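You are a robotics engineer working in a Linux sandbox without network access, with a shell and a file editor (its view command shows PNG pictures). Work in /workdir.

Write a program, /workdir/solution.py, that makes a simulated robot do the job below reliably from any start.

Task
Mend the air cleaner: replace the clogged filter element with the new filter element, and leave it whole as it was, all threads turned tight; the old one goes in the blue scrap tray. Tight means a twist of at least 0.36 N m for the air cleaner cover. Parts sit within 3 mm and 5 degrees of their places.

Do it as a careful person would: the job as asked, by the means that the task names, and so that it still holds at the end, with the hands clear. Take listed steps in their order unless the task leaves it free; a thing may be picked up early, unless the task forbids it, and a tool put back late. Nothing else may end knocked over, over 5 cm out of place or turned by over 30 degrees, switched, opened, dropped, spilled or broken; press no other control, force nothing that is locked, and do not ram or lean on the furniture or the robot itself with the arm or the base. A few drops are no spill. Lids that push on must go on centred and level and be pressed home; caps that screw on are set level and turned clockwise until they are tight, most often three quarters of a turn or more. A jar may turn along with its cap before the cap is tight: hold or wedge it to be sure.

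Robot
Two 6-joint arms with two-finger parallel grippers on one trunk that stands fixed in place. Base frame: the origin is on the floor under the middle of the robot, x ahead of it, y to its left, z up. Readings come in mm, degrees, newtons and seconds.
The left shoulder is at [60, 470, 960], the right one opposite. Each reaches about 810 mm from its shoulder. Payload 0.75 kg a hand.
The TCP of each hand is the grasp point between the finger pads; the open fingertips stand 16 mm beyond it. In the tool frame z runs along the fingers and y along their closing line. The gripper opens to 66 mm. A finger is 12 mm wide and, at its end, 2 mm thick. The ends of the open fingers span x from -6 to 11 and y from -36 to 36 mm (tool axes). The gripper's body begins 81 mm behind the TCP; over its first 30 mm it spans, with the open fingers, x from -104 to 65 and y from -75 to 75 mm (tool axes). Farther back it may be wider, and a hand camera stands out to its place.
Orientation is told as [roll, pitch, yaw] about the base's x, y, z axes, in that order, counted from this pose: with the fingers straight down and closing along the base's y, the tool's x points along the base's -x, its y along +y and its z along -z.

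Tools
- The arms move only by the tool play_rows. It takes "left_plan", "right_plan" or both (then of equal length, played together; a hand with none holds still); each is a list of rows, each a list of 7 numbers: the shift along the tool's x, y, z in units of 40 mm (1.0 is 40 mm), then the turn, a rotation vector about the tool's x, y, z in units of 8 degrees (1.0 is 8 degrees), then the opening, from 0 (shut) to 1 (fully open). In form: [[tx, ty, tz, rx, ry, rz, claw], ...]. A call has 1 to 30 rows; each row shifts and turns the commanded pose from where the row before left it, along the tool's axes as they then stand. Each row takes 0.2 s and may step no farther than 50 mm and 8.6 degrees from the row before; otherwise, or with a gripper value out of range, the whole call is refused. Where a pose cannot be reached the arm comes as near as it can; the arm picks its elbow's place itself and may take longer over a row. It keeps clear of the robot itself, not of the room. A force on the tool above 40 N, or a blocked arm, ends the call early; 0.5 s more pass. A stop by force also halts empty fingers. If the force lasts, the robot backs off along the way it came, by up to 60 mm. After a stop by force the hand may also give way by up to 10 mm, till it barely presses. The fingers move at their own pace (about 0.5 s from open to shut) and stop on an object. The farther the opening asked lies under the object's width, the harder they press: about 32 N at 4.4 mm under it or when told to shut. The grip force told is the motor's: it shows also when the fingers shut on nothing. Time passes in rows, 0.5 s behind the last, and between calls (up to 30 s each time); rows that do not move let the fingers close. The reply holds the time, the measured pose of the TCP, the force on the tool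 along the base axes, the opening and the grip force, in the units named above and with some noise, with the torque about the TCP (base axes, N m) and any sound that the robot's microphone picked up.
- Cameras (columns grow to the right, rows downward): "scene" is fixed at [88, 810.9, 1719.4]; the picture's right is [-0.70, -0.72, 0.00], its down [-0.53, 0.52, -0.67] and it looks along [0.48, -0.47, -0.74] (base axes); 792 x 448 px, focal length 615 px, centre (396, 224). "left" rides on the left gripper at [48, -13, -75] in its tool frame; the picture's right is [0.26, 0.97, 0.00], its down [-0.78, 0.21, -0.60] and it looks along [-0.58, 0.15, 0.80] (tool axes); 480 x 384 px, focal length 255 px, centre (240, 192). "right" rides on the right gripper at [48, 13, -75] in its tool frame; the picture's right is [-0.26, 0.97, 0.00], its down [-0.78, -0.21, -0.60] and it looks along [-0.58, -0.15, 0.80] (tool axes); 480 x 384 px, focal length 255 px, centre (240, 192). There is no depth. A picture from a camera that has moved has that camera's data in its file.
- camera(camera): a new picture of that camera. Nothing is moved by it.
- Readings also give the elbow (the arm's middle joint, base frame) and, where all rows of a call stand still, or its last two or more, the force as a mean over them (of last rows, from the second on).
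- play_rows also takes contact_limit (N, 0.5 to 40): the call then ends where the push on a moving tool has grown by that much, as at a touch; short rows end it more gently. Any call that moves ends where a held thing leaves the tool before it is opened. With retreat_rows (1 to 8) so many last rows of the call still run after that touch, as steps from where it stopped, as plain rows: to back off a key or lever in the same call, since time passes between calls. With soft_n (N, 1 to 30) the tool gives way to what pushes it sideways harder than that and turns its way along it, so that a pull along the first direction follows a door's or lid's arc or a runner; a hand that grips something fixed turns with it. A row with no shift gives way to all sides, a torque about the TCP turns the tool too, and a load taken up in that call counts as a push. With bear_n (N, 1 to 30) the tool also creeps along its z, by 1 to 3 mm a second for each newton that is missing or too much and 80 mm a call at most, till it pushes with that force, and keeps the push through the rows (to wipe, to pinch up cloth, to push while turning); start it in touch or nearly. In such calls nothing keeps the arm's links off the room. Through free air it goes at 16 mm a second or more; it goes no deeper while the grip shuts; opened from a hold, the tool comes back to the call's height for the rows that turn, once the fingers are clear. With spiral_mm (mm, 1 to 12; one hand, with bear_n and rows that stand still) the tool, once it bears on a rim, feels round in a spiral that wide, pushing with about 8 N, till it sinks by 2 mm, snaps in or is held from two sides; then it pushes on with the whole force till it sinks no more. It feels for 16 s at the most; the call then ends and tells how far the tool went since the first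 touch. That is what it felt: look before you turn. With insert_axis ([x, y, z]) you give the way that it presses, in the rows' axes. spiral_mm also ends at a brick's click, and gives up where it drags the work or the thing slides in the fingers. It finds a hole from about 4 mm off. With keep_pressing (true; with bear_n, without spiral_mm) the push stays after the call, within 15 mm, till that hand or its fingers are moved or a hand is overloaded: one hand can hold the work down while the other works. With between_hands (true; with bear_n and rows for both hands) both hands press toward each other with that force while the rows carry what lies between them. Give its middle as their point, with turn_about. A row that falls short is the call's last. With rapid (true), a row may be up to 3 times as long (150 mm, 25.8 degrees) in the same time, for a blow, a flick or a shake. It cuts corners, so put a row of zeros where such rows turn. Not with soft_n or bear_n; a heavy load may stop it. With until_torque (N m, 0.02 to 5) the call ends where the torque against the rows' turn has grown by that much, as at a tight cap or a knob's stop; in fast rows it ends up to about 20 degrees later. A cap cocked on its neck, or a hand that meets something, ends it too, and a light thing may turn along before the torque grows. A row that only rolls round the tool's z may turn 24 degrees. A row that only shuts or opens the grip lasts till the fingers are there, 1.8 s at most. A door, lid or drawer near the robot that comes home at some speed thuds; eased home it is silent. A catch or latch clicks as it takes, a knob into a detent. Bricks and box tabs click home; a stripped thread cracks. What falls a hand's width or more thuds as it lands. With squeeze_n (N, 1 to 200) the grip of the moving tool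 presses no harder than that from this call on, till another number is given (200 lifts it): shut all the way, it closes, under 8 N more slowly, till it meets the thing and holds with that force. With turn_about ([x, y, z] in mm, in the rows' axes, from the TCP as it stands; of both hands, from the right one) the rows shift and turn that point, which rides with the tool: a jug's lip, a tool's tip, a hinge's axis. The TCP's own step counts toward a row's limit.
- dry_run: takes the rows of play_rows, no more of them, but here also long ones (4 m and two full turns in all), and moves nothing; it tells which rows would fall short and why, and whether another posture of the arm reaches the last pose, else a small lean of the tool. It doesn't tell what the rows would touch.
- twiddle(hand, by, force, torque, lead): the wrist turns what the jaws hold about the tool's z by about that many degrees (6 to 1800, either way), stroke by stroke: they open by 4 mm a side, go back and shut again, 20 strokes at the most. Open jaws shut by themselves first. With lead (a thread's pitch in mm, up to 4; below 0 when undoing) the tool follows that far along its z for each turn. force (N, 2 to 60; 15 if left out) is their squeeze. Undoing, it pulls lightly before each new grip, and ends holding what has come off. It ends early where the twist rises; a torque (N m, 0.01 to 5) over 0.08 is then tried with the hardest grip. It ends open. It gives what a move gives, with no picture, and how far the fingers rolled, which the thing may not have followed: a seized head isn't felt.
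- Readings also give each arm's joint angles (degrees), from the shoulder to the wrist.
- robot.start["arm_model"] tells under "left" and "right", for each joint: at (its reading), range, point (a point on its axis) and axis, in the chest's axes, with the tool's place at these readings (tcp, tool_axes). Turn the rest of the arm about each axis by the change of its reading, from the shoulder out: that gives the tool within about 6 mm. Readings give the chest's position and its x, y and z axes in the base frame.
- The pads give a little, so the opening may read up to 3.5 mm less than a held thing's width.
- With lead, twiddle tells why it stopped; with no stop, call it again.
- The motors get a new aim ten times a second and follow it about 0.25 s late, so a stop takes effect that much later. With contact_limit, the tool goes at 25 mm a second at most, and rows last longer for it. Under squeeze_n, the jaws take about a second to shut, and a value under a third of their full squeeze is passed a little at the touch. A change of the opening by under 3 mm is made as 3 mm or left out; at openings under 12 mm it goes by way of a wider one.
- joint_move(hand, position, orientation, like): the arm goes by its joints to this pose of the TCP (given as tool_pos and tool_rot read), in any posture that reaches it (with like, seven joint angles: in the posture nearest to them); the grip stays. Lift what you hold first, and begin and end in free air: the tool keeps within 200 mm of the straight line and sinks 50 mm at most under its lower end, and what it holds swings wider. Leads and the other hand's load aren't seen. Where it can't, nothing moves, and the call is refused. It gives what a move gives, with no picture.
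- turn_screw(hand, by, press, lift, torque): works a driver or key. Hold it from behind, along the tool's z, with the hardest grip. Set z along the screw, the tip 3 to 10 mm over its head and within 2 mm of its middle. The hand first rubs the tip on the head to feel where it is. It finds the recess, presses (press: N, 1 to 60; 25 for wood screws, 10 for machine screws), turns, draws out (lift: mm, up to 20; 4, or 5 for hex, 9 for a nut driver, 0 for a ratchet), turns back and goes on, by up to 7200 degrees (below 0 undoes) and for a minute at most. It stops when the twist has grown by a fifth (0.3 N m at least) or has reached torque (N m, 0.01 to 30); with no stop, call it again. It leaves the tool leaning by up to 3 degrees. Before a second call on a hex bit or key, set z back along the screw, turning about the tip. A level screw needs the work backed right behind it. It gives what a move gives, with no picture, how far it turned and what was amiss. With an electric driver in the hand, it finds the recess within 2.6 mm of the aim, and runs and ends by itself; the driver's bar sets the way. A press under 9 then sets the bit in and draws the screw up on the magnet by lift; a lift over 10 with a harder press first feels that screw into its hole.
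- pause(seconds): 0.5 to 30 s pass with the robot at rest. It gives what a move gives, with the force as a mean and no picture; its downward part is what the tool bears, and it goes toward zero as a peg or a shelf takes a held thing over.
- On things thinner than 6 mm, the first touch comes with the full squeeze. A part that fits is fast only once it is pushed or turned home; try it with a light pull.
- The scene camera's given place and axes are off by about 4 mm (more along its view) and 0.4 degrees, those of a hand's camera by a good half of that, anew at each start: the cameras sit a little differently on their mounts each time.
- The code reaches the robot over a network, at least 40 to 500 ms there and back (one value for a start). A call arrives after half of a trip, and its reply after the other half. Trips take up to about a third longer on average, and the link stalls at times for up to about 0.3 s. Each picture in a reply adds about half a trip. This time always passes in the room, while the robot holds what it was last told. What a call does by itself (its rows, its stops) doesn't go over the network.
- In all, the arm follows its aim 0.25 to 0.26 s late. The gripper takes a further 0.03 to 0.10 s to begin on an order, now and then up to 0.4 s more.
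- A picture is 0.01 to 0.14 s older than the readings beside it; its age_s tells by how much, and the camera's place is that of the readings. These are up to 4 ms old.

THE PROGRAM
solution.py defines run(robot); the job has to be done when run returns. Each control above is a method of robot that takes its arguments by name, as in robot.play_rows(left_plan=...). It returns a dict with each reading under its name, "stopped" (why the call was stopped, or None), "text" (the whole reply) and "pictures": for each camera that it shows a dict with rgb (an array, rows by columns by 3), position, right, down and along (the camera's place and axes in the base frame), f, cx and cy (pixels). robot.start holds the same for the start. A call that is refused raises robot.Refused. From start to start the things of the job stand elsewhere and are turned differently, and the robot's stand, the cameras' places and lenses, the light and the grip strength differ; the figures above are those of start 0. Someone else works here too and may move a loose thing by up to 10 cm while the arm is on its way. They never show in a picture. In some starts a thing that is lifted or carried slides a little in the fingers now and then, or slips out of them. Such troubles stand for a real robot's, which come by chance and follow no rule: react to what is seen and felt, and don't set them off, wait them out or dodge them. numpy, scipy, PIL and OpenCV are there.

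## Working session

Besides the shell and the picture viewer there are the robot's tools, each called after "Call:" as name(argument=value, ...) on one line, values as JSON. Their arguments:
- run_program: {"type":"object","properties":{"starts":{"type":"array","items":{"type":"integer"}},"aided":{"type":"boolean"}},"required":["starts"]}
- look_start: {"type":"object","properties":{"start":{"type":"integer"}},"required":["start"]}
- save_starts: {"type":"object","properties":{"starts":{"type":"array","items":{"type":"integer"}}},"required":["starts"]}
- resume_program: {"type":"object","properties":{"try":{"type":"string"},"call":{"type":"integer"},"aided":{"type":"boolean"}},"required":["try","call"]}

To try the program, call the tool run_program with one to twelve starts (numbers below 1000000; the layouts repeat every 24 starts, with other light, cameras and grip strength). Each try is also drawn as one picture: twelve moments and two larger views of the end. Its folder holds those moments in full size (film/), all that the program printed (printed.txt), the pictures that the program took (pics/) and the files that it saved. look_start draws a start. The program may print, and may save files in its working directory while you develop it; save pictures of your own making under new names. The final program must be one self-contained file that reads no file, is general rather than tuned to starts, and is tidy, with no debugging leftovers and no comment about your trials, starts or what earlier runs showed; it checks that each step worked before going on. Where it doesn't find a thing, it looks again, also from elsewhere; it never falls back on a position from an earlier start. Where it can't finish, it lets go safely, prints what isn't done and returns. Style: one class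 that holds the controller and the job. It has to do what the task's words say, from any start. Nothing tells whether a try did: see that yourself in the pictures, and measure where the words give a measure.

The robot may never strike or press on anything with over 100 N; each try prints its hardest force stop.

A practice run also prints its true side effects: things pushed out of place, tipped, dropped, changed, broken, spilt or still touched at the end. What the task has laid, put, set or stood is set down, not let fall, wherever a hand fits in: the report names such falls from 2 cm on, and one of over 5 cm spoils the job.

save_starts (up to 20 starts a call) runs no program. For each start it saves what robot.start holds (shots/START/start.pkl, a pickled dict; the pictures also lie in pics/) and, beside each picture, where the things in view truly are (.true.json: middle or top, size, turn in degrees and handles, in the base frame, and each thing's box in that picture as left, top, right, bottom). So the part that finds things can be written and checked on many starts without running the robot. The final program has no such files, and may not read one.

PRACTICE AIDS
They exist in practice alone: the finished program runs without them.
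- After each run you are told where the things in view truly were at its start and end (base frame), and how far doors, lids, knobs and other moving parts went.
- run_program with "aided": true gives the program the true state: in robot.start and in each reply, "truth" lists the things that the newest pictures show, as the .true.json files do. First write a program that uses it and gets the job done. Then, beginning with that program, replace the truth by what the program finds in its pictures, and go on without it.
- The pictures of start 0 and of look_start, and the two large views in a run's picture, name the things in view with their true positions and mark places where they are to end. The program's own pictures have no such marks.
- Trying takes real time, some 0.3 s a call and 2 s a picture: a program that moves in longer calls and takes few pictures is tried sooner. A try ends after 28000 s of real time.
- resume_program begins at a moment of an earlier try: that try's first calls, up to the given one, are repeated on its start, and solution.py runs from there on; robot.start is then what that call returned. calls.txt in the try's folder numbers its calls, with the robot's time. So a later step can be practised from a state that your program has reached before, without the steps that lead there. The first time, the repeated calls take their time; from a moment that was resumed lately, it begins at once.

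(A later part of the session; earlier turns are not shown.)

```bash
cd /workdir/dev; cat parts/f_find.py parts/g_handle.py
```

```text
    # ------------------------------------------------------------------- finding and measuring

    def is_like(self, fit, thing):
        """Check a fit that another thing might give as well, by the colours within it."""
        fallen = self.is_fallen_cover(thing, fit.pose)
        if not (fallen or thing is self.old or thing is self.new):
            return True
        mask = np.zeros_like(fit.picture.blind)
        self.blot(fit.picture, mask, apply(fit.seen, self.hull(thing)), 0)
        logs = np.log(fit.picture.rgb[mask > fit.picture.blind])
        if fallen:
            return np.percentile(logs @ RED, 25) > 0.24 and self.wing_is_ahead(fit)
        yellow = np.percentile(logs[:, 1] - logs[:, 2], 75) > 0.43
        return yellow == (thing is self.new) or any(thing is arm.load for arm in self.arms)

    def wing_is_ahead(self, fit):
        """Whether a fallen cover's black wing is at the fitted end; if unseen, it faces away."""
        ends = self.pixels(fit.picture, apply(fit.seen, np.outer([73, 79, 85, -4, -10, -16], Z)))
        rgb = self.sample(fit.picture.rgb, ends)
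        black = (rgb.max(1) < 130) & (np.log(rgb) @ RED < 0.17)
        black &= self.sample(fit.picture.blind, ends) == 0
        return black[:3].sum() + (fit.seen[:3, 2] @ origin(fit.seen) > 0) > black[3:].sum()

    def scan(self, picture, thing, around=None):
        """Search a picture for a thing, standing or lying, near a point or all over the bench."""
        step = 10 if thing is self.tray else 5
        places = grid(np.arange(190, 720, step), np.arange(-780, 780, step), [self.bench])
        if around is not None:
            places = places[norm((places - around)[:, :2], axis=1) < 150]
        upright, raised = about(Z, thing.yaws), places + SEAT_HEIGHT * Z
        if self.seat is None:
            return self.scan_level(picture, thing, raised, upright, step)
        ways = [(places, upright)]
        if thing is not self.tray:
            headings = about(Z, np.arange(0, 360 if thing is self.cover else 180, 12))
            ways.append((raised[norm(raised - self.seat, axis=1) < 45], upright))
            ways.append((places + thing.radius * Z, headings @ about(Y, 90)))
            if thing is self.cover:
                ways.append((places + PROPPED_HEIGHT * Z, headings @ about(Y, PROPPED_TILT)))
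        best = None
        for places, turns in ways:
            best = self.best([best, self.scan_level(picture, thing, places, turns, step)])
            if best and (thing is not self.cover or best.match > 0.9):
                break
        return best

    def scan_level(self, picture, thing, places, turns, step):
        """A sighting at one of some places on one level, if its size fits that level."""
        fit = len(places) and self.spot(picture, thing, places, turns, 0.9 * step)
        if not fit:
            return None
        sight = origin(fit.pose) - origin(self.eye(picture))
        miss = places[0, 2] - fit.pose[2, 3]
        if norm(sight) > 350:
            fit.pose[:3, 3] += sight * miss / sight[2]
        return fit if abs(miss) < 15 + 0.04 * norm(sight) else None

    def survey(self):
        """New pictures of the bench, from the fixed camera and then from both hands."""
        yield self.photograph()
        for arm in self.arms:
            for x, y, swing in ((370, 280, 0), (380, 80, 0), (480, 150, 30), (300, 150, -30),
                                (450, -50, 0), (350, 480, 0), (380, 680, 0)):
                picture = self.look_at(arm, np.array([x, y * arm.side, self.bench]), 340, 20, swing)
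                if picture:
                    yield picture
        self.travel(self.arms[0], self.home(self.arms[0]))
        yield self.photograph()

    def glimpses(self, thing):
        """Poses at which the thing seems to be, in one new picture after the other."""
        for picture in self.survey():
            self.pictures.append(picture)
            fit = self.scan(picture, thing)
            if fit:
                yield fit.pose
        raise RuntimeError(f"the {thing.name} is nowhere to be seen")

    def locate(self, thing):
        """Note roughly where a thing is, from the pictures so far or else from new ones."""
        fit = next(filter(None, (self.scan(picture, thing) for picture in self.pictures)), None)
        thing.pose = fit.pose if fit else next(self.glimpses(thing))

    @staticmethod
    def levelled(place, height=0.0):
        """The upright pose with the same heading and the same point at a height on its axis."""
        heading = np.degrees(np.arctan2(place[1, 0], place[0, 0]))
        return pose(origin(place @ along(Z, height)) - height * Z, heading * Z)

    def observe(self, arm, thing, picture=None):
        """Look closely for a thing where it is thought to be, and note where it is."""
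        picture = picture or self.photograph(arm)
        span = np.arange(-12, 13, 4)
        places = origin(thing.pose) + grid(span, span, [-8, 0, 8])
        turns = about(Z, thing.yaws) @ pose(turn=turn_of(thing.pose))
        fit = self.spot(picture, thing, places, turns, lean_doubt=4)
        if not fit or fit.match < 0.75:
            fit = self.best([fit, self.scan(picture, thing, origin(thing.pose))])
        thing.lost = not fit
        if fit:
            alike = fit.pose @ about(Z, np.arange(0, 360, thing.symmetry))
            fit.pose = alike[np.argmax(alike[:, :3, 0] @ thing.pose[:3, 0])]
            # Seen from above, a top's place is much surer than a slight lean.
            upright = fit.pose[2, 2] > np.cos(np.radians(10))
            thing.pose = self.levelled(fit.pose, thing.height) if upright else fit.pose
        return fit

    def check_hold(self, arm):
        """See how the held thing sits in the fingers, in which it may have slid or tipped."""
        picture, thing = self.photograph(arm), arm.load
        tool = self.tool(arm)
        span = np.arange(-15, 16, 3)
        places = apply(tool, grid(span, [0], span))
        fits = []
        for tips in ([0], np.arange(-32, 33, 8)):
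            for tip in tips:
                held = about(Y, tip) @ arm.grasp
                turn = pose(turn=turn_of(tool @ held))
                fits.append(self.spot(picture, thing, places + tool[:3, :3] @ origin(held),
                                      turn[None], 3, lean_doubt=5))
            fit = self.best(fits)
            if fit and fit.match > 0.75:
                break
        if fit:
            arm.grasp = inv(tool) @ fit.pose
        return fit

    def tray_moved(self, arm):
        """Whether the picture past the load has wood where the tray was, or blue beside that."""
        picture = self.photograph(arm)
        view = inv(self.eye(picture)) @ self.tray.pose
        inner, outer = np.zeros((2, *picture.blind.shape), np.uint8)
        for mask, margin in ((inner, -22), (outer, 18)):
            corners = grid([-1, 1], [-1, 1], [0, 1]) * [74 + margin, 59 + margin, 30]
            self.blot(picture, mask, apply(view, corners), 0)
        around = np.zeros_like(inner)
        self.blot(picture, around, apply(view, grid([-125, 125], [-110, 110], [0])), 0)
        shown = self.blind_spots(picture, self.tray) == 0
        blue, wood = shown & (self.tint(picture, BLUE) > 0.2), shown & self.woody(picture.rgb)
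        amiss = np.sum(wood & (inner > 0)) + np.sum(blue & (around > outer))
        return amiss > 400 + 0.05 * np.sum(blue & (outer > 0))

    def inspect(self, thing):
        """Measure a thing from close by: where it was last, or else wherever it is glimpsed."""
        for guess in chain([thing.pose], self.glimpses(thing)):
            thing.pose = guess
            middle = origin(guess @ along(Z, thing.height / 2))
            for arm in self.by_distance(middle):
                picture = self.look_at(arm, middle, 90 + 1.6 * thing.radius, 15)
                if picture and self.observe(arm, thing, picture):
                    return

    def note_sighting(self, fit):
        """Fit the arms' errors and the seat's place anew, with one more view of the cover."""
        keep = np.eye(6)
        keep[3:, 3:] -= np.outer(fit.seen[:3, 2], fit.seen[:3, 2])
        spread = keep @ fit.spread @ keep + np.diag([0.3 ** 2] * 3 + [0.25 ** 2] * 3)
        fit.weight = inv(np.linalg.cholesky(spread))
        self.sightings.append(fit)

        def misfit(values):
            errors, seat = values[:24].reshape(2, 12), values[24:]
            misses = [(errors / DOUBT).ravel()]
            for arm, own in zip(self.arms, errors):
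                fits = [fit for fit in self.sightings if fit.picture.arm is arm]
                if fits:
                    joints = np.array([fit.picture.joints for fit in fits])
                    seen = np.array([fit.seen for fit in fits])
                    expected = inv(self.hand_eye(arm, joints, own)) @ pose(seat)
                    miss = np.c_[origin(expected) - origin(seen),
                                 np.degrees(np.cross(seen[:, :3, 2], expected[:, :3, 2]))]
                    misses += [fit.weight @ row for fit, row in zip(fits, miss)]
            return np.concatenate(misses)

        values = np.concatenate([arm.errors for arm in self.arms] + [self.seat])
        values = least_squares(misfit, values, loss="soft_l1", f_scale=2, max_nfev=40).x
        for arm, errors in zip(self.arms, values[:24].reshape(2, 12)):
            arm.goal = self.forward(arm, self.inverse(arm, arm.goal) + (errors - arm.errors)[:6])
            arm.errors = errors
        self.seat = values[24:]
        self.bench = self.seat[2] - SEAT_HEIGHT
        self.cover.pose = self.levelled(self.eye(fit.picture) @ fit.seen)
        self.cover.pose[:3, 3] = self.seat

    def calibrate(self, arm):
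        """Learn an arm's errors from views of the cover while that is still screwed down."""
        views = [(130, 20, 0, 0), (85, 35, 30 * arm.side, 0), (85, 35, -45 * arm.side, 0),
                 (75, 0, 0, 110), (75, 0, 0, -110), (60, 0, 0, 0),
                 (110, 25, 0, 60), (110, 25, 0, -60), (160, 10, 0, 0)]
        for distance, lean, swing, roll in views:
            if sum(fit.picture.arm is arm for fit in self.sightings) >= 6:
                return
            picture = self.look_at(arm, self.seat + 66 * Z, distance, lean, swing, roll)
            fit = picture and self.observe(arm, self.cover, picture)
            if fit:
                self.pictures.append(picture)
                self.note_sighting(fit)
        if sum(fit.picture.arm is arm for fit in self.sightings) < 4:
            raise RuntimeError(f"the {arm.name} hand had too few good views of the cover")

    # ------------------------------------------------------------------------------ handling

    def backed(self, arm, tool, distance):
        return self.within_reach(arm, tool @ along(-Z, distance), origin(tool))

    def holding(self, arm, place):
        """The tool pose that holds the load at a place, tipped a little if the reach needs it."""
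        return self.within_reach(arm, place @ inv(arm.grasp), origin(place))

    def approach(self, arm, thing, hold):
        """Bring the open fingers round a thing; gives up if that is not where it was."""
        planned = thing.pose
        self.travel(arm, self.backed(arm, planned @ hold, 85))
        for distance in (50, 0):
            # From close by a fallen cover may be out of view; it has just been inspected.
            if not self.observe(arm, thing) and not self.is_fallen_cover(thing, planned):
                return False
            change = offset(thing.pose @ hold, planned @ hold)
            if (norm(change[:3]) > 28 or norm(change[3:]) > 15
                    or self.effort(arm, np.array([thing.pose @ hold]), [thing])[0] > 2 * AWKWARD):
                return False
            goal = self.backed(arm, thing.pose @ hold, distance)
            self.slide(arm, goal, 12 if distance else 9)
            self.settle(arm, goal, 1.2, 3)
            if norm(offset(goal, self.tool(arm))[:3]) > 10:
                raise RuntimeError(f"the {arm.name} arm does not get to the {thing.name}")
        return True

    def pick(self, thing, planner):
        """Take a thing by the grasp that the planner gives, and lift it clear.

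        Where the planner has no good grasp, the thing is first stood at a handier place.
        """
        for _ in range(6):
            if thing.lost:
                self.inspect(thing)
            plan = planner()
            relayed = plan.cost > AWKWARD
            if relayed:
                plan = self.plan_relay(thing, planner)
            if plan.cost > AWKWARD:
                thing.lost = True
                raise RuntimeError(f"no hand can get at the {thing.name}")
            arm = plan.arm
            if not self.approach(arm, thing, plan.hold):
                continue
            if not self.shut(arm, thing):
                self.let_go(arm)
                continue
            arm.load, arm.grasp = thing, plan.grasp
            self.lift(arm)
            if not relayed:
                return plan
            self.carry(arm, plan.rest)
            self.set_down(arm, plan.rest)
            thing.lost = True
        raise RuntimeError(f"the {thing.name} could not be gripped")

    def lift(self, arm):
        """Raise the load straight up until it is clear of where it stood."""
        start = arm.goal @ arm.grasp
        for height in np.linspace(0, self.hover(start), 8)[1:]:
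            self.guide(arm, self.holding(arm, along(Z, height) @ start), 8)

    def let_go(self, arm):
        """Open and draw back; a small rise comes first, or friction would make the hand dip."""
        self.open(arm)
        arm.goal = along(Z, self.tool(arm)[2, 3] - arm.goal[2, 3]) @ arm.goal
        self.settle(arm, self.backed(arm, along(Z, 10) @ arm.goal, 0), 4, 7)
        self.slide(arm, self.backed(arm, arm.goal, 48), 17)

    def lower(self, arm, rest, tolerance, clear=14):
        """Lower the load onto a place until it is borne, feeling its way for the last stretch."""
        def above(height):
            return self.holding(arm, along(Z, height) @ rest)

        thing, top = arm.load, self.hover(rest)
        if not self.check_hold(arm) and self.on_seat(rest):
            raise RuntimeError(f"the {thing.name} cannot be made out in the {arm.name} hand")
        self.slide(arm, above(top))
        self.settle(arm, above(top), 2 * tolerance, 6)
        if norm(offset(above(top), self.tool(arm))[:2]) > 8:
            raise RuntimeError(f"the {arm.name} arm does not get the {thing.name} over its place")
        for height in np.linspace(top, clear + 4, int((top - clear) / 12) + 2)[1:]:
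            self.guide(arm, above(height))
            if self.force(arm)[2] > 14:
                if lies(rest):
                    return
                raise RuntimeError(f"the {thing.name} met something on its way down")
        self.check_hold(arm)
        self.guide(arm, above(clear))
        self.settle(arm, above(clear), tolerance)
        forces = [2.0, 4.0]
        for height in np.arange(clear - 3, -25, -3):
            stopped = self.guide(arm, above(height), 3, lift_gain=0, feeling=True)
            gap = origin(self.tool(arm) @ arm.grasp)[2] - rest[2, 3]
            if stopped or self.force(arm)[2] > np.median(forces) + (5 if gap < 4 else 10):
                break
            forces.append(self.force(arm)[2])
        if gap > 13 and not lies(rest):
            raise RuntimeError(f"the {thing.name} does not come down to its place")

    def carry(self, arm, rest):
        self.travel(arm, self.holding(arm, along(Z, self.hover(rest) + 12) @ rest))

    def set_down(self, arm, rest, tolerance=3.0, clear=14):
        self.lower(arm, rest, tolerance, clear)
        self.guide(arm, along(Z, 3) @ arm.goal, lift_gain=0)
        self.let_go(arm)

    def put_aside(self, arm):
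        """Set the load down on a free part of the bench."""
        thing, choices = arm.load, []
        for spot, cost in self.free_spots(thing, [arm]):
            rests, costs = self.restings(thing, spot, False)
            costs += self.handling(arm, thing, rests @ inv(arm.grasp), spot)
            if thing is self.cover:
                cost += self.hindrance(spot)
            choices.append((cost + costs.min(), rests[costs.argmin()]))
        _, rest = min(choices, key=lambda choice: choice[0])
        self.carry(arm, rest)
        self.set_down(arm, rest)

    # -------------------------------------------------------------------------- the cover's thread

    def wing_grip(self, arm, roll):
        """The tool pose on the wing of the cover on the stud, with the wrist near some roll."""
        centred = self.levelled(self.cover.pose, self.cover.height)
        centred[:2, 3] = self.seat[:2]
        tools = centred @ along(Z, self.cover.grip) @ DOWN @ about(Z, [0, 180])
        return tools[np.abs(self.inverse(arm, tools)[:, 5] - roll).argmin()]

    def gauge_cover(self, arm):
        """Look at the cover on the stud; tells how high it stands above its seat."""
        if not self.observe(arm, self.cover) or not self.on_seat(self.cover.pose):
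            raise RuntimeError("the cover was not seen on the air cleaner")
        return self.cover.pose[2, 3] - self.seat[2]

    def grip_wing(self, arm):
        """Take the wing from where the open fingers are; tells how high the cover stands."""
        for raised in (0, 2, -3, 4):
            height = self.gauge_cover(arm)
            goal = along(Z, raised) @ self.wing_grip(arm, self.wrist_roll(arm))
            self.slide(arm, goal)
            self.settle(arm, goal, 1.2, 2.5)
            if self.shut(arm, self.cover):
                return height
            self.open(arm)
        raise RuntimeError("the cover's wing could not be gripped")

    def wrist_roll(self, arm):
        return self.inverse(arm, arm.command)[5]

    def comes_free(self, arm):
        """Pull lightly on the gripped cover and tell whether it rises."""
        start, height = arm.goal, self.tool(arm)[2, 3]
        for pull in range(6, 35, 4):
            goal = self.within_reach(arm, along(Z, pull) @ start, self.seat)
            stopped = self.guide(arm, goal, lift_gain=0, feeling=True)
            if stopped or self.force(arm)[2] < -11.5 or norm(self.force(arm)) > 28:
                break
            if self.tool(arm)[2, 3] > height + 6:
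                return True
        self.guide(arm, start, lift_gain=0, feeling=True)
        return False

    def unscrew(self, arm):
        """Turn the cover counterclockwise, half a turn at a time, until it can be lifted."""
        self.travel(arm, self.backed(arm, self.wing_grip(arm, 60), 45))
        height = self.grip_wing(arm)
        if height > 3 and self.comes_free(arm):
            return
        for stroke in range(24):
            blocked = self.roll(arm, -90 - self.wrist_roll(arm))
            if not blocked and (height > 3 or stroke > 7) and self.comes_free(arm):
                return
            self.open(arm)
            self.roll(arm, 90 - self.wrist_roll(arm))
            height = self.grip_wing(arm)
        raise RuntimeError("the cover does not come off")

    def pull_tight(self, arm):
        """Turn on by small steps and tell whether the twist rises to what is wanted."""
        for step in range(25):
            self.roll(arm, 2)
            if self.twist(arm) > TWIST:
                return True
            if step > 7 and self.twist(arm) < TWIST / 2:
                break
        return False

    def screw_down(self, arm):
        """Turn the gripped cover clockwise, half a turn at a time; tells whether it got tight."""
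        for stroke in range(18):
            while self.wrist_roll(arm) < 80:
                resisted = self.roll(arm, 90 - self.wrist_roll(arm), 8, until_torque=0.15)
                if resisted and self.pull_tight(arm):
                    return True
            self.open(arm)
            self.roll(arm, -180)
            if self.grip_wing(arm) > 3.5 and stroke > 7:
                break
        return False
```

```bash
cd /workdir/dev; cat parts/h_job.py; cat topple2_dbg.py; cat debug.py
```

```text
    # ------------------------------------------------------------------------------- the job
    # Each step starts from where the things are now, so it can be taken again after a setback.

    def take_stock(self):
        """Find the parts and calibrate both arms."""
        self.seat, self.sightings = None, []
        self.locate(self.cover)
        self.seat = origin(self.cover.pose)
        self.near, far = self.by_distance(self.seat)
        self.calibrate(far)
        self.calibrate(self.near)
        self.as_found, self.old.pose = self.cover.pose, pose(self.seat + ELEMENT_SEAT * Z)
        self.locate(self.tray)
        self.locate(self.new)
        self.inspect(self.new)

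    def take_cover_off(self):
        if self.cover.lost:
            self.inspect(self.cover)
        if self.on_seat(self.cover.pose):
            self.unscrew(self.near)
            self.near.load, self.near.grasp = self.cover, inv(along(Z, self.cover.grip) @ DOWN)
            self.lift(self.near)
            self.put_aside(self.near)
        elif self.hindrance(self.cover.pose) > 200:
            self.put_aside(self.pick(self.cover, self.plan_cover).arm)

    def is_scrapped(self):
        middle = self.old.pose @ along(Z, self.old.height / 2)
        across = np.abs(origin(inv(self.tray.pose) @ middle)[:2])
        return np.all(across < [50, 35]) and middle[2, 3] < self.bench + 44

    def scrap_old_element(self):
        self.inspect(self.tray)
        if self.old.lost or self.is_scrapped():
            self.inspect(self.old)
        if self.is_scrapped():
            return
        plan = self.pick(self.old, self.plan_scrapping)
        self.carry(plan.arm, plan.rest)
        if self.tray_moved(plan.arm):
            raise RuntimeError("the scrap tray is no longer where it was")
        self.set_down(plan.arm, plan.rest, clear=self.tray.height + 5)
        if not (self.observe(plan.arm, self.old) and self.is_scrapped()):
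            self.inspect(self.old)
        if not self.is_scrapped():
            raise RuntimeError("the clogged element did not come to stand in the tray")

    def is_fitted(self):
        miss = origin(self.new.pose) - self.seat - ELEMENT_SEAT * Z
        return self.new.pose[2, 2] > 0.99 and norm(miss[:2]) < 4 and abs(miss[2]) < 2.7

    def fit_new_element(self):
        if self.new.lost or self.on_seat(self.new.pose):
            self.inspect(self.new)
        if self.is_fitted():
            return
        plan = self.pick(self.new, self.plan_fitting)
        self.carry(plan.arm, plan.rest)
        self.set_down(plan.arm, plan.rest, 0.7)
        if not (self.observe(plan.arm, self.new) and self.is_fitted()):
            self.inspect(self.new)
        if not self.is_fitted():
            raise RuntimeError("the new element does not sit flat on its seat")

    def put_cover_on(self):
        arm = self.near
        if self.cover.lost:
            self.inspect(self.cover)
        if self.on_seat(self.cover.pose):
            self.travel(arm, self.backed(arm, self.wing_grip(arm, -60), 45))
            self.grip_wing(arm)
        else:
            self.pick(self.cover, self.plan_cover)
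            self.cover.pose = self.as_found
            rest = self.wing_grip(arm, -70) @ arm.grasp
            self.carry(arm, rest)
            self.lower(arm, along(Z, 5) @ rest, 0.7)
            self.cover.pose, arm.load = self.tool(arm) @ arm.grasp, None
        tight = self.screw_down(arm)
        self.let_go(arm)
        if not tight or self.gauge_cover(arm) > 2:
            self.steps[:0] = [self.take_cover_off, self.fit_new_element]
            raise RuntimeError("the cover does not screw down to its seat")

    def clear_hands(self):
        for arm in self.arms:
            if norm(origin(arm.goal) - origin(self.home(arm))) > 60:
                self.route(arm, self.home(arm))

    def recover(self):
        """Stand aside whatever is held, and draw the open hands back."""
        for arm in self.arms:
            if arm.load:
                self.lift(arm)
                self.put_aside(arm)
            elif arm.claw < 1:
                self.let_go(arm)

    def run(self):
        self.steps = [self.take_stock, self.take_cover_off, self.scrap_old_element,
                      self.fit_new_element, self.put_cover_on, self.scrap_old_element,
                      self.clear_hands]
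        setbacks = 0
        while self.steps and setbacks < 10:
            try:
                if setbacks:
                    self.recover()
                self.steps[0]()
                self.steps.pop(0)
            except (RuntimeError, self.robot.Refused) as trouble:
                print(f"Setback: {trouble}.")
                setbacks += 1
        if not self.steps:
            print("Done: the new element is in, the cover tight, the old element in the tray.")
            return
        for step in (self.recover, self.recover, self.clear_hands):
            with suppress(RuntimeError, self.robot.Refused):
                step()
        names = dict.fromkeys(step.__name__.replace("_", " ") for step in self.steps[:-1])
        print("Not done:", ", ".join(names) or "clear hands")


def run(robot):
    AirCleanerJob(robot).run()


# ---- lays the cover on its side again and again, to practise standing it up (practice only)
class Topple(Debug):
    def lay(s):
        arm = s.near; s.pick(s.cover, s.plan_cover); thing = arm.load
        s.round += 1; rng = np.random.default_rng(int(s.seat.sum() * 10) + s.round)
        spots = [pose([s.seat[0] + 30, s.seat[1] + d * arm.side, s.bench]) for d in (430, 380)] if arm.side > 0 else []
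        for spot in spots + [p for p, _ in s.free_spots(thing, [arm])]:
            if norm(origin(spot) - origin(s.tray.pose)) < 170 or abs(spot[1, 3]) > 540: continue
            tilt = along(X, thing.radius) @ about(Y, rng.choice([50, 58, 66, 80])) @ along(X, -thing.radius)
            spins = about(Z, np.arange(0, 360, 15))
            rests = (spot @ spins[:, None] @ along(X, -45) @ tilt @ spins).reshape(-1, 4, 4)
            ok = np.flatnonzero(s.handling(arm, thing, rests @ inv(arm.grasp), spot) < 25)
            if len(ok):
                rest = rests[rng.choice(ok)]
                s.carry(arm, rest); s.set_down(arm, rest); thing.lost = True; thing.pose = spot
                s.say('STEP LAID', thing.name, rest[:3, 2]); print('laid', s.readings['clock']); return
        s.put_aside(arm)
    def stand(s):
        if s.cover.lost: s.inspect(s.cover); print('  seen', s.rel(origin(s.cover.pose)), s.cover.pose[:3, 2])
        s.put_aside(s.pick(s.cover, s.plan_cover).arm); print('  stood', s.readings['clock'])
    def take_stock(s):
        super().take_stock(); s.round = 0
        s.steps[1:] = [s.take_cover_off] + [s.lay, s.stand] * 2 + [s.clear_hands]
    def survey(s):
        s.surveys = getattr(s, 'surveys', 0) + 1
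        if s.surveys > 3: raise KeyError('too many surveys')
        return super().survey()
    def plan_relay(s, *a):
        say, s.say = s.say, lambda *a: None
        try: p = super().plan_relay(*a)
        finally: del s.say
        s.say('PLAN relay', p.arm.name, 'cost %.0f' % p.cost, 'grasp', origin(inv(p.grasp)), inv(p.grasp)[:3, 2], 'to', s.rel(origin(p.rest)), p.rest[:3, 2]); return p


def run(robot):
    job = Topple(robot)
    try:
        job.run()
    except Exception:
        job.say(traceback.format_exc()); print(traceback.format_exc()[-100:])


# ---- development logging (not in the final program)
import pickle, traceback, time
np.set_printoptions(precision=1, suppress=True, linewidth=220)
class Debug(AirCleanerJob):
    def __init__(s, robot):
        s.out = open('out.txt', 'w'); s.n = 0; s.ctx = []; s.k = 0
        super().__init__(robot)
    def say(s, *a): print(*a, file=s.out, flush=True)
    def rel(s, p): return p - (s.seat if s.seat is not None else 0)
    def play(s, arm, commands, **o):
        import inspect
        why = '/'.join(f.function for f in inspect.stack(0)[1:7] if f.function not in ('drive', 'guide', 'inner', 'run', 'route', '<module>', 'attempt'))[:36]
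        r = super().play(arm, commands, **o); s.n += (len(commands) + 29) // 30
        R = s.readings; t = s.tool(arm); h = arm.name
        txt = [l for l in R['text'].split('\n') if not l.startswith(('left_', 'right_', 'clock', 'chest', 'stops so far')) and 'joints allow' not in l]
        lag = offset(arm.command, s.reading(arm))
        if norm(lag[:2]) > 18 or abs(lag[2]) > 28 or norm(lag[3:]) > 9 or (r and 'short by' in r and len(commands) > 1):
            s.say('LAG', lag, 'rows', len(commands), 'joints', R[h + '_joint angles'], repr(R['text'][-300:]))
            if not hasattr(s, 'lagged'):
                s.lagged = 1
                for j in s.inverse(arm, np.array(commands)): s.say('    ', j)
        s.say(' ', s.n, h[0], why, 't%.0f' % R['clock'], s.rel(origin(t)), 'err', -offset(arm.goal, t), 'trim', arm.trim[:3], 'j7 %.0f' % s.inverse(arm, t)[5], 'F', R[h + '_wrist_force'], 'Tz', R[h + '_wrist_torque'][2], 'w', s.width(arm), R[h + '_finger_force'], *txt)
        return r
    def photograph(s, arm=None):
        p = super().photograph(arm); s.n += 1; p.n = s.n; return p
    def spot(s, picture, thing, *a, **k):
        f = super().spot(picture, thing, *a, **k)
        n = getattr(picture, 'n', 0)
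        if f: s.say('SEE', n, thing.name, s.rel(origin(f.pose)), 'top', s.rel(origin(f.pose @ along(Z, thing.height))), 'tilt', np.degrees(f.pose[:2, 2]), 'yaw %.0f' % np.degrees(np.arctan2(f.pose[1, 0], f.pose[0, 0])), 'm %.2f s %.2f' % (f.match, f.shown), 'sd', np.sqrt(np.diag(f.spread)))
        else: s.say('SEE', n, thing.name, 'none')
        s.k += 1
        rec = dict(picture=Record(**{k: v for k, v in vars(picture).items() if k not in ('arm', 'rgb')}), hand=picture.arm and picture.arm.name, eye=s.eye(picture), thing=thing.name, args=a, kw=k, seen=f and f.seen, blind=s.blind_spots(picture, thing), n=n)
        if len(a[0]) < 5000: pickle.dump(rec, open('spot%03d.pkl' % s.k, 'wb'))
        return f
    def note_sighting(s, fit):
        super().note_sighting(fit)
        s.say('CAL', s.seat, fit.picture.arm.name, fit.picture.arm.errors)
    def plan(s, thing, *a, **k):
        p = super().plan(thing, *a, **k)
        if len(s.things) == 4: s.say('PLAN', thing.name, p.arm.name, 'cost %.1f lean %.0f' % (p.cost, np.degrees(np.arcsin(-p.grasp[0, 2]))), 'from', s.rel(origin(thing.pose)), 'to', s.rel(origin(p.rest)))
        return p
    def check_hold(s, arm):
        g = arm.grasp; f = super().check_hold(arm); s.say('HOLD', bool(f), origin(inv(arm.grasp)), 'change', offset(arm.grasp, g)); return f
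    def anchor(s, arm):
        super().anchor(arm); s.n += 1; s.say('ANCHOR', s.n)
    def tray_moved(s, arm):
        r = super().tray_moved(arm); s.say('TRAY moved', r, s.n); return r
    def recover(s):
        s.say('STEP', s.steps[0].__name__); return super().recover()
    def lower(s, arm, rest, *a, **k):
        super().lower(arm, rest, *a, **k); s.say('TOUCH %.1f' % (origin(s.tool(arm) @ arm.grasp)[2] - rest[2, 3]))


def run(robot):
    job = Debug(robot)
    try:
        job.run()
    except Exception:
        job.say(traceback.format_exc()); print(traceback.format_exc()[-600:])
```

```bash
cd /workdir/runs; ls | tail -12; for r in 029_start3 029_start16; do echo == $r; grep -n -E "shut|STEP|PLAN relay" $r/out.txt | cut -c1-220 | head -24; done
```

```text
027_start2
027_start3
027_start4
027_start6
028_start10
028_start12
028_start13
028_start3
029_start12
029_start16
029_start17
029_start3
== 029_start3
53:  40 l shut/grip_wing/unscrew/take_cover_of t74 [ 0.5 -0.4 90.4] err [ 0.5 -0.4 -1.4  0.2  0.4  0. ] trim [ 1.1  0.4 -2.4] j7 41 F [5.0, -5.1, 5.6] Tz 0.01 w 11.1 25.2
61:  48 l shut/grip_wing/unscrew/take_cover_of t84 [ 1.   0.4 87.3] err [ 1.   0.4 -4.4  0.2  0.2 -0.1] trim [-0.8  0.3  8.6] j7 91 F [16.2, -18.3, 1.7] Tz -0.04 w 20.8 24.9
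66:  53 l shut/grip_wing/unscrew/take_cover_of t89 [ 0.5  0.3 96.9] err [0.5 0.3 1.8 0.1 0.  0.1] trim [-1.3 -1.  14.6] j7 90 F [2.7, -3.0, -2.2] Tz -0.07 w 11.1 24.9
73:  60 l shut/grip_wing/unscrew/take_cover_of t100 [-0.1 -0.4 95. ] err [-0.1 -0.4  1.4 -0.2 -0.1 -0.4] trim [-1.2 -0.3 10. ] j7 91 F [10.9, -13.6, 2.3] Tz 0.02 w 11.3 24.6
79:  66 l shut/grip_wing/unscrew/take_cover_of t108 [-0.1 -0.3 94.9] err [-0.1 -0.3  1.  -0.2 -0.2 -0.3] trim [-1.5 -0.6 10. ] j7 91 F [2.4, -3.7, 0.3] Tz 0.07 w 11.3 25.1
87:  74 l shut/grip_wing/unscrew/take_cover_of t119 [-0.7 -1.  94.4] err [-0.7 -1.  -0.5 -0.1 -0.1 -0.2] trim [-0.8  0.3 -1.7] j7 91 F [3.3, -4.8, 4.9] Tz -0.01 w 11.3 24.6
93:  80 l shut/grip_wing/unscrew/take_cover_of t128 [ 0.7  0.3 95.2] err [ 0.7  0.3 -0.1 -0.1 -0.1  0. ] trim [-1.2 -0.3 -1.7] j7 90 F [1.3, -1.3, 3.8] Tz 0.01 w 11.3 24.6
99:  86 l shut/grip_wing/unscrew/take_cover_of t137 [-0.  -0.4 95. ] err [-0.  -0.4 -0.7  0.1 -0.  -0. ] trim [-1.3  0.2 -1.7] j7 90 F [-8.7, 10.5, -0.3] Tz 0.02 w 11.3 25.1
107:  94 l shut/grip_wing/unscrew/take_cover_of t148 [-0.2 -0.5 93.4] err [-0.2 -0.5 -2.1  0.3  0.2 -0.1] trim [-2.1 -1.1  4.9] j7 90 F [-9.7, 12.0, -5.9] Tz -0.01 w 11.3 25.1
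114:  101 l shut/grip_wing/unscrew/take_cover_of t158 [-0.5 -0.9 97.5] err [-0.5 -0.9  0.9 -0.1 -0.1 -0. ] trim [-0.7 -0.1  7.4] j7 90 F [10.8, -15.3, 5.4] Tz 0.05 w 11.1 24.9
169:  153 l shut/pick/lay t215 [ -5.1 465.7 -25.9] err [-0.7  0.3 -0.8 -0.   0.2 -0. ] trim [-0.8  2.7 -3.1] j7 5 F [2.6, 1.1, 4.1] Tz 0.08 w 11.1 25.0
205:STEP LAID cover [-0.  -0.8  0.5]
219:PLAN relay left cost 64 grasp [ 0. 40.  4.] [0.7 0.  0.7] to [-50.9 490.1 -72. ] [-0.7 -0.7  0. ]
237:  208 l shut/pick/stand t294 [110.  322.3 -21.3] err [-0.5  1.6 -2.  -0.1  0.6  0.3] trim [ 1.8  4.8 -3.2] j7 -104 F [-4.6, -0.5, 2.9] Tz 0.03 w 4.4 25.7
274:PLAN relay left cost 10 grasp [ 0.  0. 88.] [ 1.   0.  -0.3] to [ -73.   465.5 -113. ] [0. 0. 1.]
290:  255 l shut/pick/stand t356 [-101.9  428.   -75.2] err [-0.1  0.5  0.1 -0.1  0.  -0. ] trim [-1.8  5.2 -1.7] j7 85 F [1.2, -1.3, 0.9] Tz -0.07 w 11.3 24.7
357:  301 l shut/pick/stand t407 [-65.9 490.3 -26.8] err [-0.8 -0.8 -1.5  0.   0.2 -0.1] trim [-1.6  3.8 -2.3] j7 -46 F [0.1, -0.9, 3.8] Tz 0.08 w 11.3 24.7
405:  346 l shut/pick/lay t453 [ -4.3 465.9 -25.6] err [-0.4 -0.1 -0.5 -0.1 -0.1  0.1] trim [-0.6  4.6 -1.8] j7 5 F [3.4, -0.2, 7.6] Tz 0.04 w 11.1 24.7
441:STEP LAID cover [-0.2  0.9  0.4]
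446:PLAN relay left cost 8 grasp [ 0.  0. 88.] [ 0.9  0.  -0.5] to [ -73.   465.5 -113. ] [0. 0. 1.]
460:  394 l shut/pick/stand t506 [-28.3 363.4 -75.4] err [-0.6  0.5  0.7 -0.2 -0.2  0.2] trim [-1.1  6.3 -2.2] j7 30 F [0.3, -0.7, 2.2] Tz 0.01 w 0.0 20.1
468:PLAN relay left cost 10 grasp [ 0.  0. 88.] [ 0.9  0.  -0.5] to [ -73.   465.5 -113. ] [0. 0. 1.]
482:  415 l shut/pick/stand t530 [-27.4 362.9 -76.6] err [-0.1 -0.  -0.4 -0.2  0.2  0.1] trim [ 0.6  4.1 -2.5] j7 39 F [-4.4, 2.0, 2.8] Tz 0.08 w 0.0 19.6
489:PLAN relay left cost 10 grasp [ 0.  0. 88.] [ 0.9  0.  -0.5] to [ -73.   465.5 -113. ] [0. 0. 1.]
== 029_start16
52:  38 r shut/grip_wing/unscrew/take_cover_of t83 [-0.  -1.7 90.4] err [-0.  -1.7 -1.8  0.  -0.1 -0.2] trim [ 2.5 -2.5 10.3] j7 145 F [11.1, 16.2, 1.5] Tz 0.01 w 11.2 33.0
58:  44 r shut/grip_wing/unscrew/take_cover_of t93 [ 0.7 -0.5 94.7] err [ 0.7 -0.5  2.   0.3 -0.3 -0.3] trim [ 1.5 -1.4  8.9] j7 94 F [4.2, 5.9, 0.2] Tz 0.05 w 11.2 32.6
67:  53 r shut/grip_wing/unscrew/take_cover_of t105 [ 0.9 -0.3 91.9] err [ 0.9 -0.3 -1.1 -0.2  0.  -0.2] trim [ 1.8 -1.9 -1.4] j7 94 F [-6.6, -10.0, 0.1] Tz 0.01 w 11.2 33.2
75:  61 r shut/grip_wing/unscrew/take_cover_of t117 [ 0.4 -0.  91.5] err [ 0.4 -0.  -1.5 -0.2  0.1 -0.2] trim [ 2.7 -0.8  8.2] j7 94 F [8.4, 11.3, 1.9] Tz 0.0 w 11.2 32.7
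83:  69 r shut/grip_wing/unscrew/take_cover_of t128 [ 0.8 -0.2 92.5] err [ 0.8 -0.2 -1.4 -0.2  0.  -0.6] trim [ 0.3 -0.2 12.2] j7 94 F [13.1, 18.1, 1.8] Tz 0.03 w 11.2 32.6
89:  75 r shut/grip_wing/unscrew/take_cover_of t138 [-0.8  0.4 95.5] err [-0.8  0.4  0.7 -0.1 -0.2 -0.5] trim [ 0.5 -1.  12.2] j7 95 F [-5.4, -8.1, -5.5] Tz 0.0 w 11.2 32.6
98:  84 r shut/grip_wing/unscrew/take_cover_of t151 [ 1.1 -0.9 98. ] err [ 1.1 -0.9  3.2 -0.  -0.1 -0.3] trim [ 1.5 -1.4 12.2] j7 93 F [-6.4, -10.6, -7.1] Tz 0.03 w 11.2 33.5
107:  93 r shut/grip_wing/unscrew/take_cover_of t164 [ 0.3 -0.1 96.8] err [ 0.3 -0.1  1.3  0.2  0.  -0.1] trim [ 0.7 -1.6  9.8] j7 93 F [2.2, 2.8, -0.3] Tz 0.02 w 11.2 33.0
159:  142 r shut/pick/lay t225 [ -21.7 -310.3  -27.7] err [-0.3 -0.1 -2.9 -0.2  0.2  0.1] trim [-0.1 -4.1 -4.7] j7 -33 F [-3.8, -1.9, 3.6] Tz -0.06 w 11.2 33.1
192:STEP LAID cover [-0.  -0.9  0.4]
203:PLAN relay right cost 10 grasp [ 0.  0. 88.] [ 1.   0.  -0.1] to [  -5.  -429.8 -113. ] [0. 0. 1.]
219:  192 r shut/pick/stand t303 [ -12.  -222.2  -73.9] err [-0.3 -1.8 -2.4 -0.3 -0.1 -0.2] trim [ 1.  -6.5 -5.7] j7 11 F [1.7, 1.1, 2.4] Tz -0.14 w 0.0 22.9
227:PLAN relay right cost 9 grasp [ 0.  0. 88.] [ 1.   0.  -0.1] to [  -5.  -429.8 -113. ] [0. 0. 1.]
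242:  214 r shut/pick/stand t331 [  -9.4 -220.9  -72.7] err [ 0.2 -0.8 -1.  -0.3  0.1  0.1] trim [-0.3 -6.7 -5.3] j7 -9 F [2.3, 1.3, 1.9] Tz -0.07 w 0.0 24.2
249:PLAN relay right cost 9 grasp [ 0.  0. 88.] [ 1.   0.  -0.1] to [  -5.  -429.8 -113. ] [0. 0. 1.]
268:  239 r shut/pick/stand t362 [ -12.9 -220.   -72.2] err [-1.9 -0.4 -0.5 -0.1  0.1  0.1] trim [-1.7 -5.9 -4. ] j7 -6 F [1.7, 2.6, 1.8] Tz 0.01 w 0.0 25.9
276:PLAN relay right cost 9 grasp [ 0.  0. 88.] [ 1.   0.  -0.1] to [  -5.  -429.8 -113. ] [0. 0. 1.]
290:  260 r shut/pick/stand t389 [ -13.  -220.5  -74.7] err [-1.1 -1.  -2.9 -0.3  0.2 -0.2] trim [ 0.2 -5.4 -6.2] j7 -3 F [0.3, 0.2, 1.8] Tz 0.05 w 0.0 24.8
298:PLAN relay right cost 9 grasp [ 0.  0. 88.] [ 1.   0.  -0.1] to [  -5.  -429.8 -113. ] [0. 0. 1.]
312:  281 r shut/pick/stand t416 [  -9.5 -220.5  -72.9] err [ 0.6 -0.7 -2.8 -0.1  0.1  0.1] trim [ 0.3 -6.  -5.7] j7 -7 F [2.0, 2.2, 1.8] Tz -0.05 w 0.0 22.9
319:PLAN relay right cost 9 grasp [ 0.  0. 88.] [ 1.   0.  -0.3] to [  -5.  -429.8 -113. ] [0. 0. 1.]
333:  301 r shut/pick/stand t442 [ -11.6 -221.5  -72.8] err [-0.6 -1.6 -0.8 -0.3 -0.  -0.2] trim [-0.2 -6.3 -4.9] j7 -5 F [0.2, 0.7, 2.1] Tz 0.07 w 0.0 24.0
341:STEP stand
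342:PLAN relay right cost 9 grasp [ 0.  0. 88.] [ 1.   0.  -0.1] to [  -5.  -429.8 -113. ] [0. 0. 1.]
```

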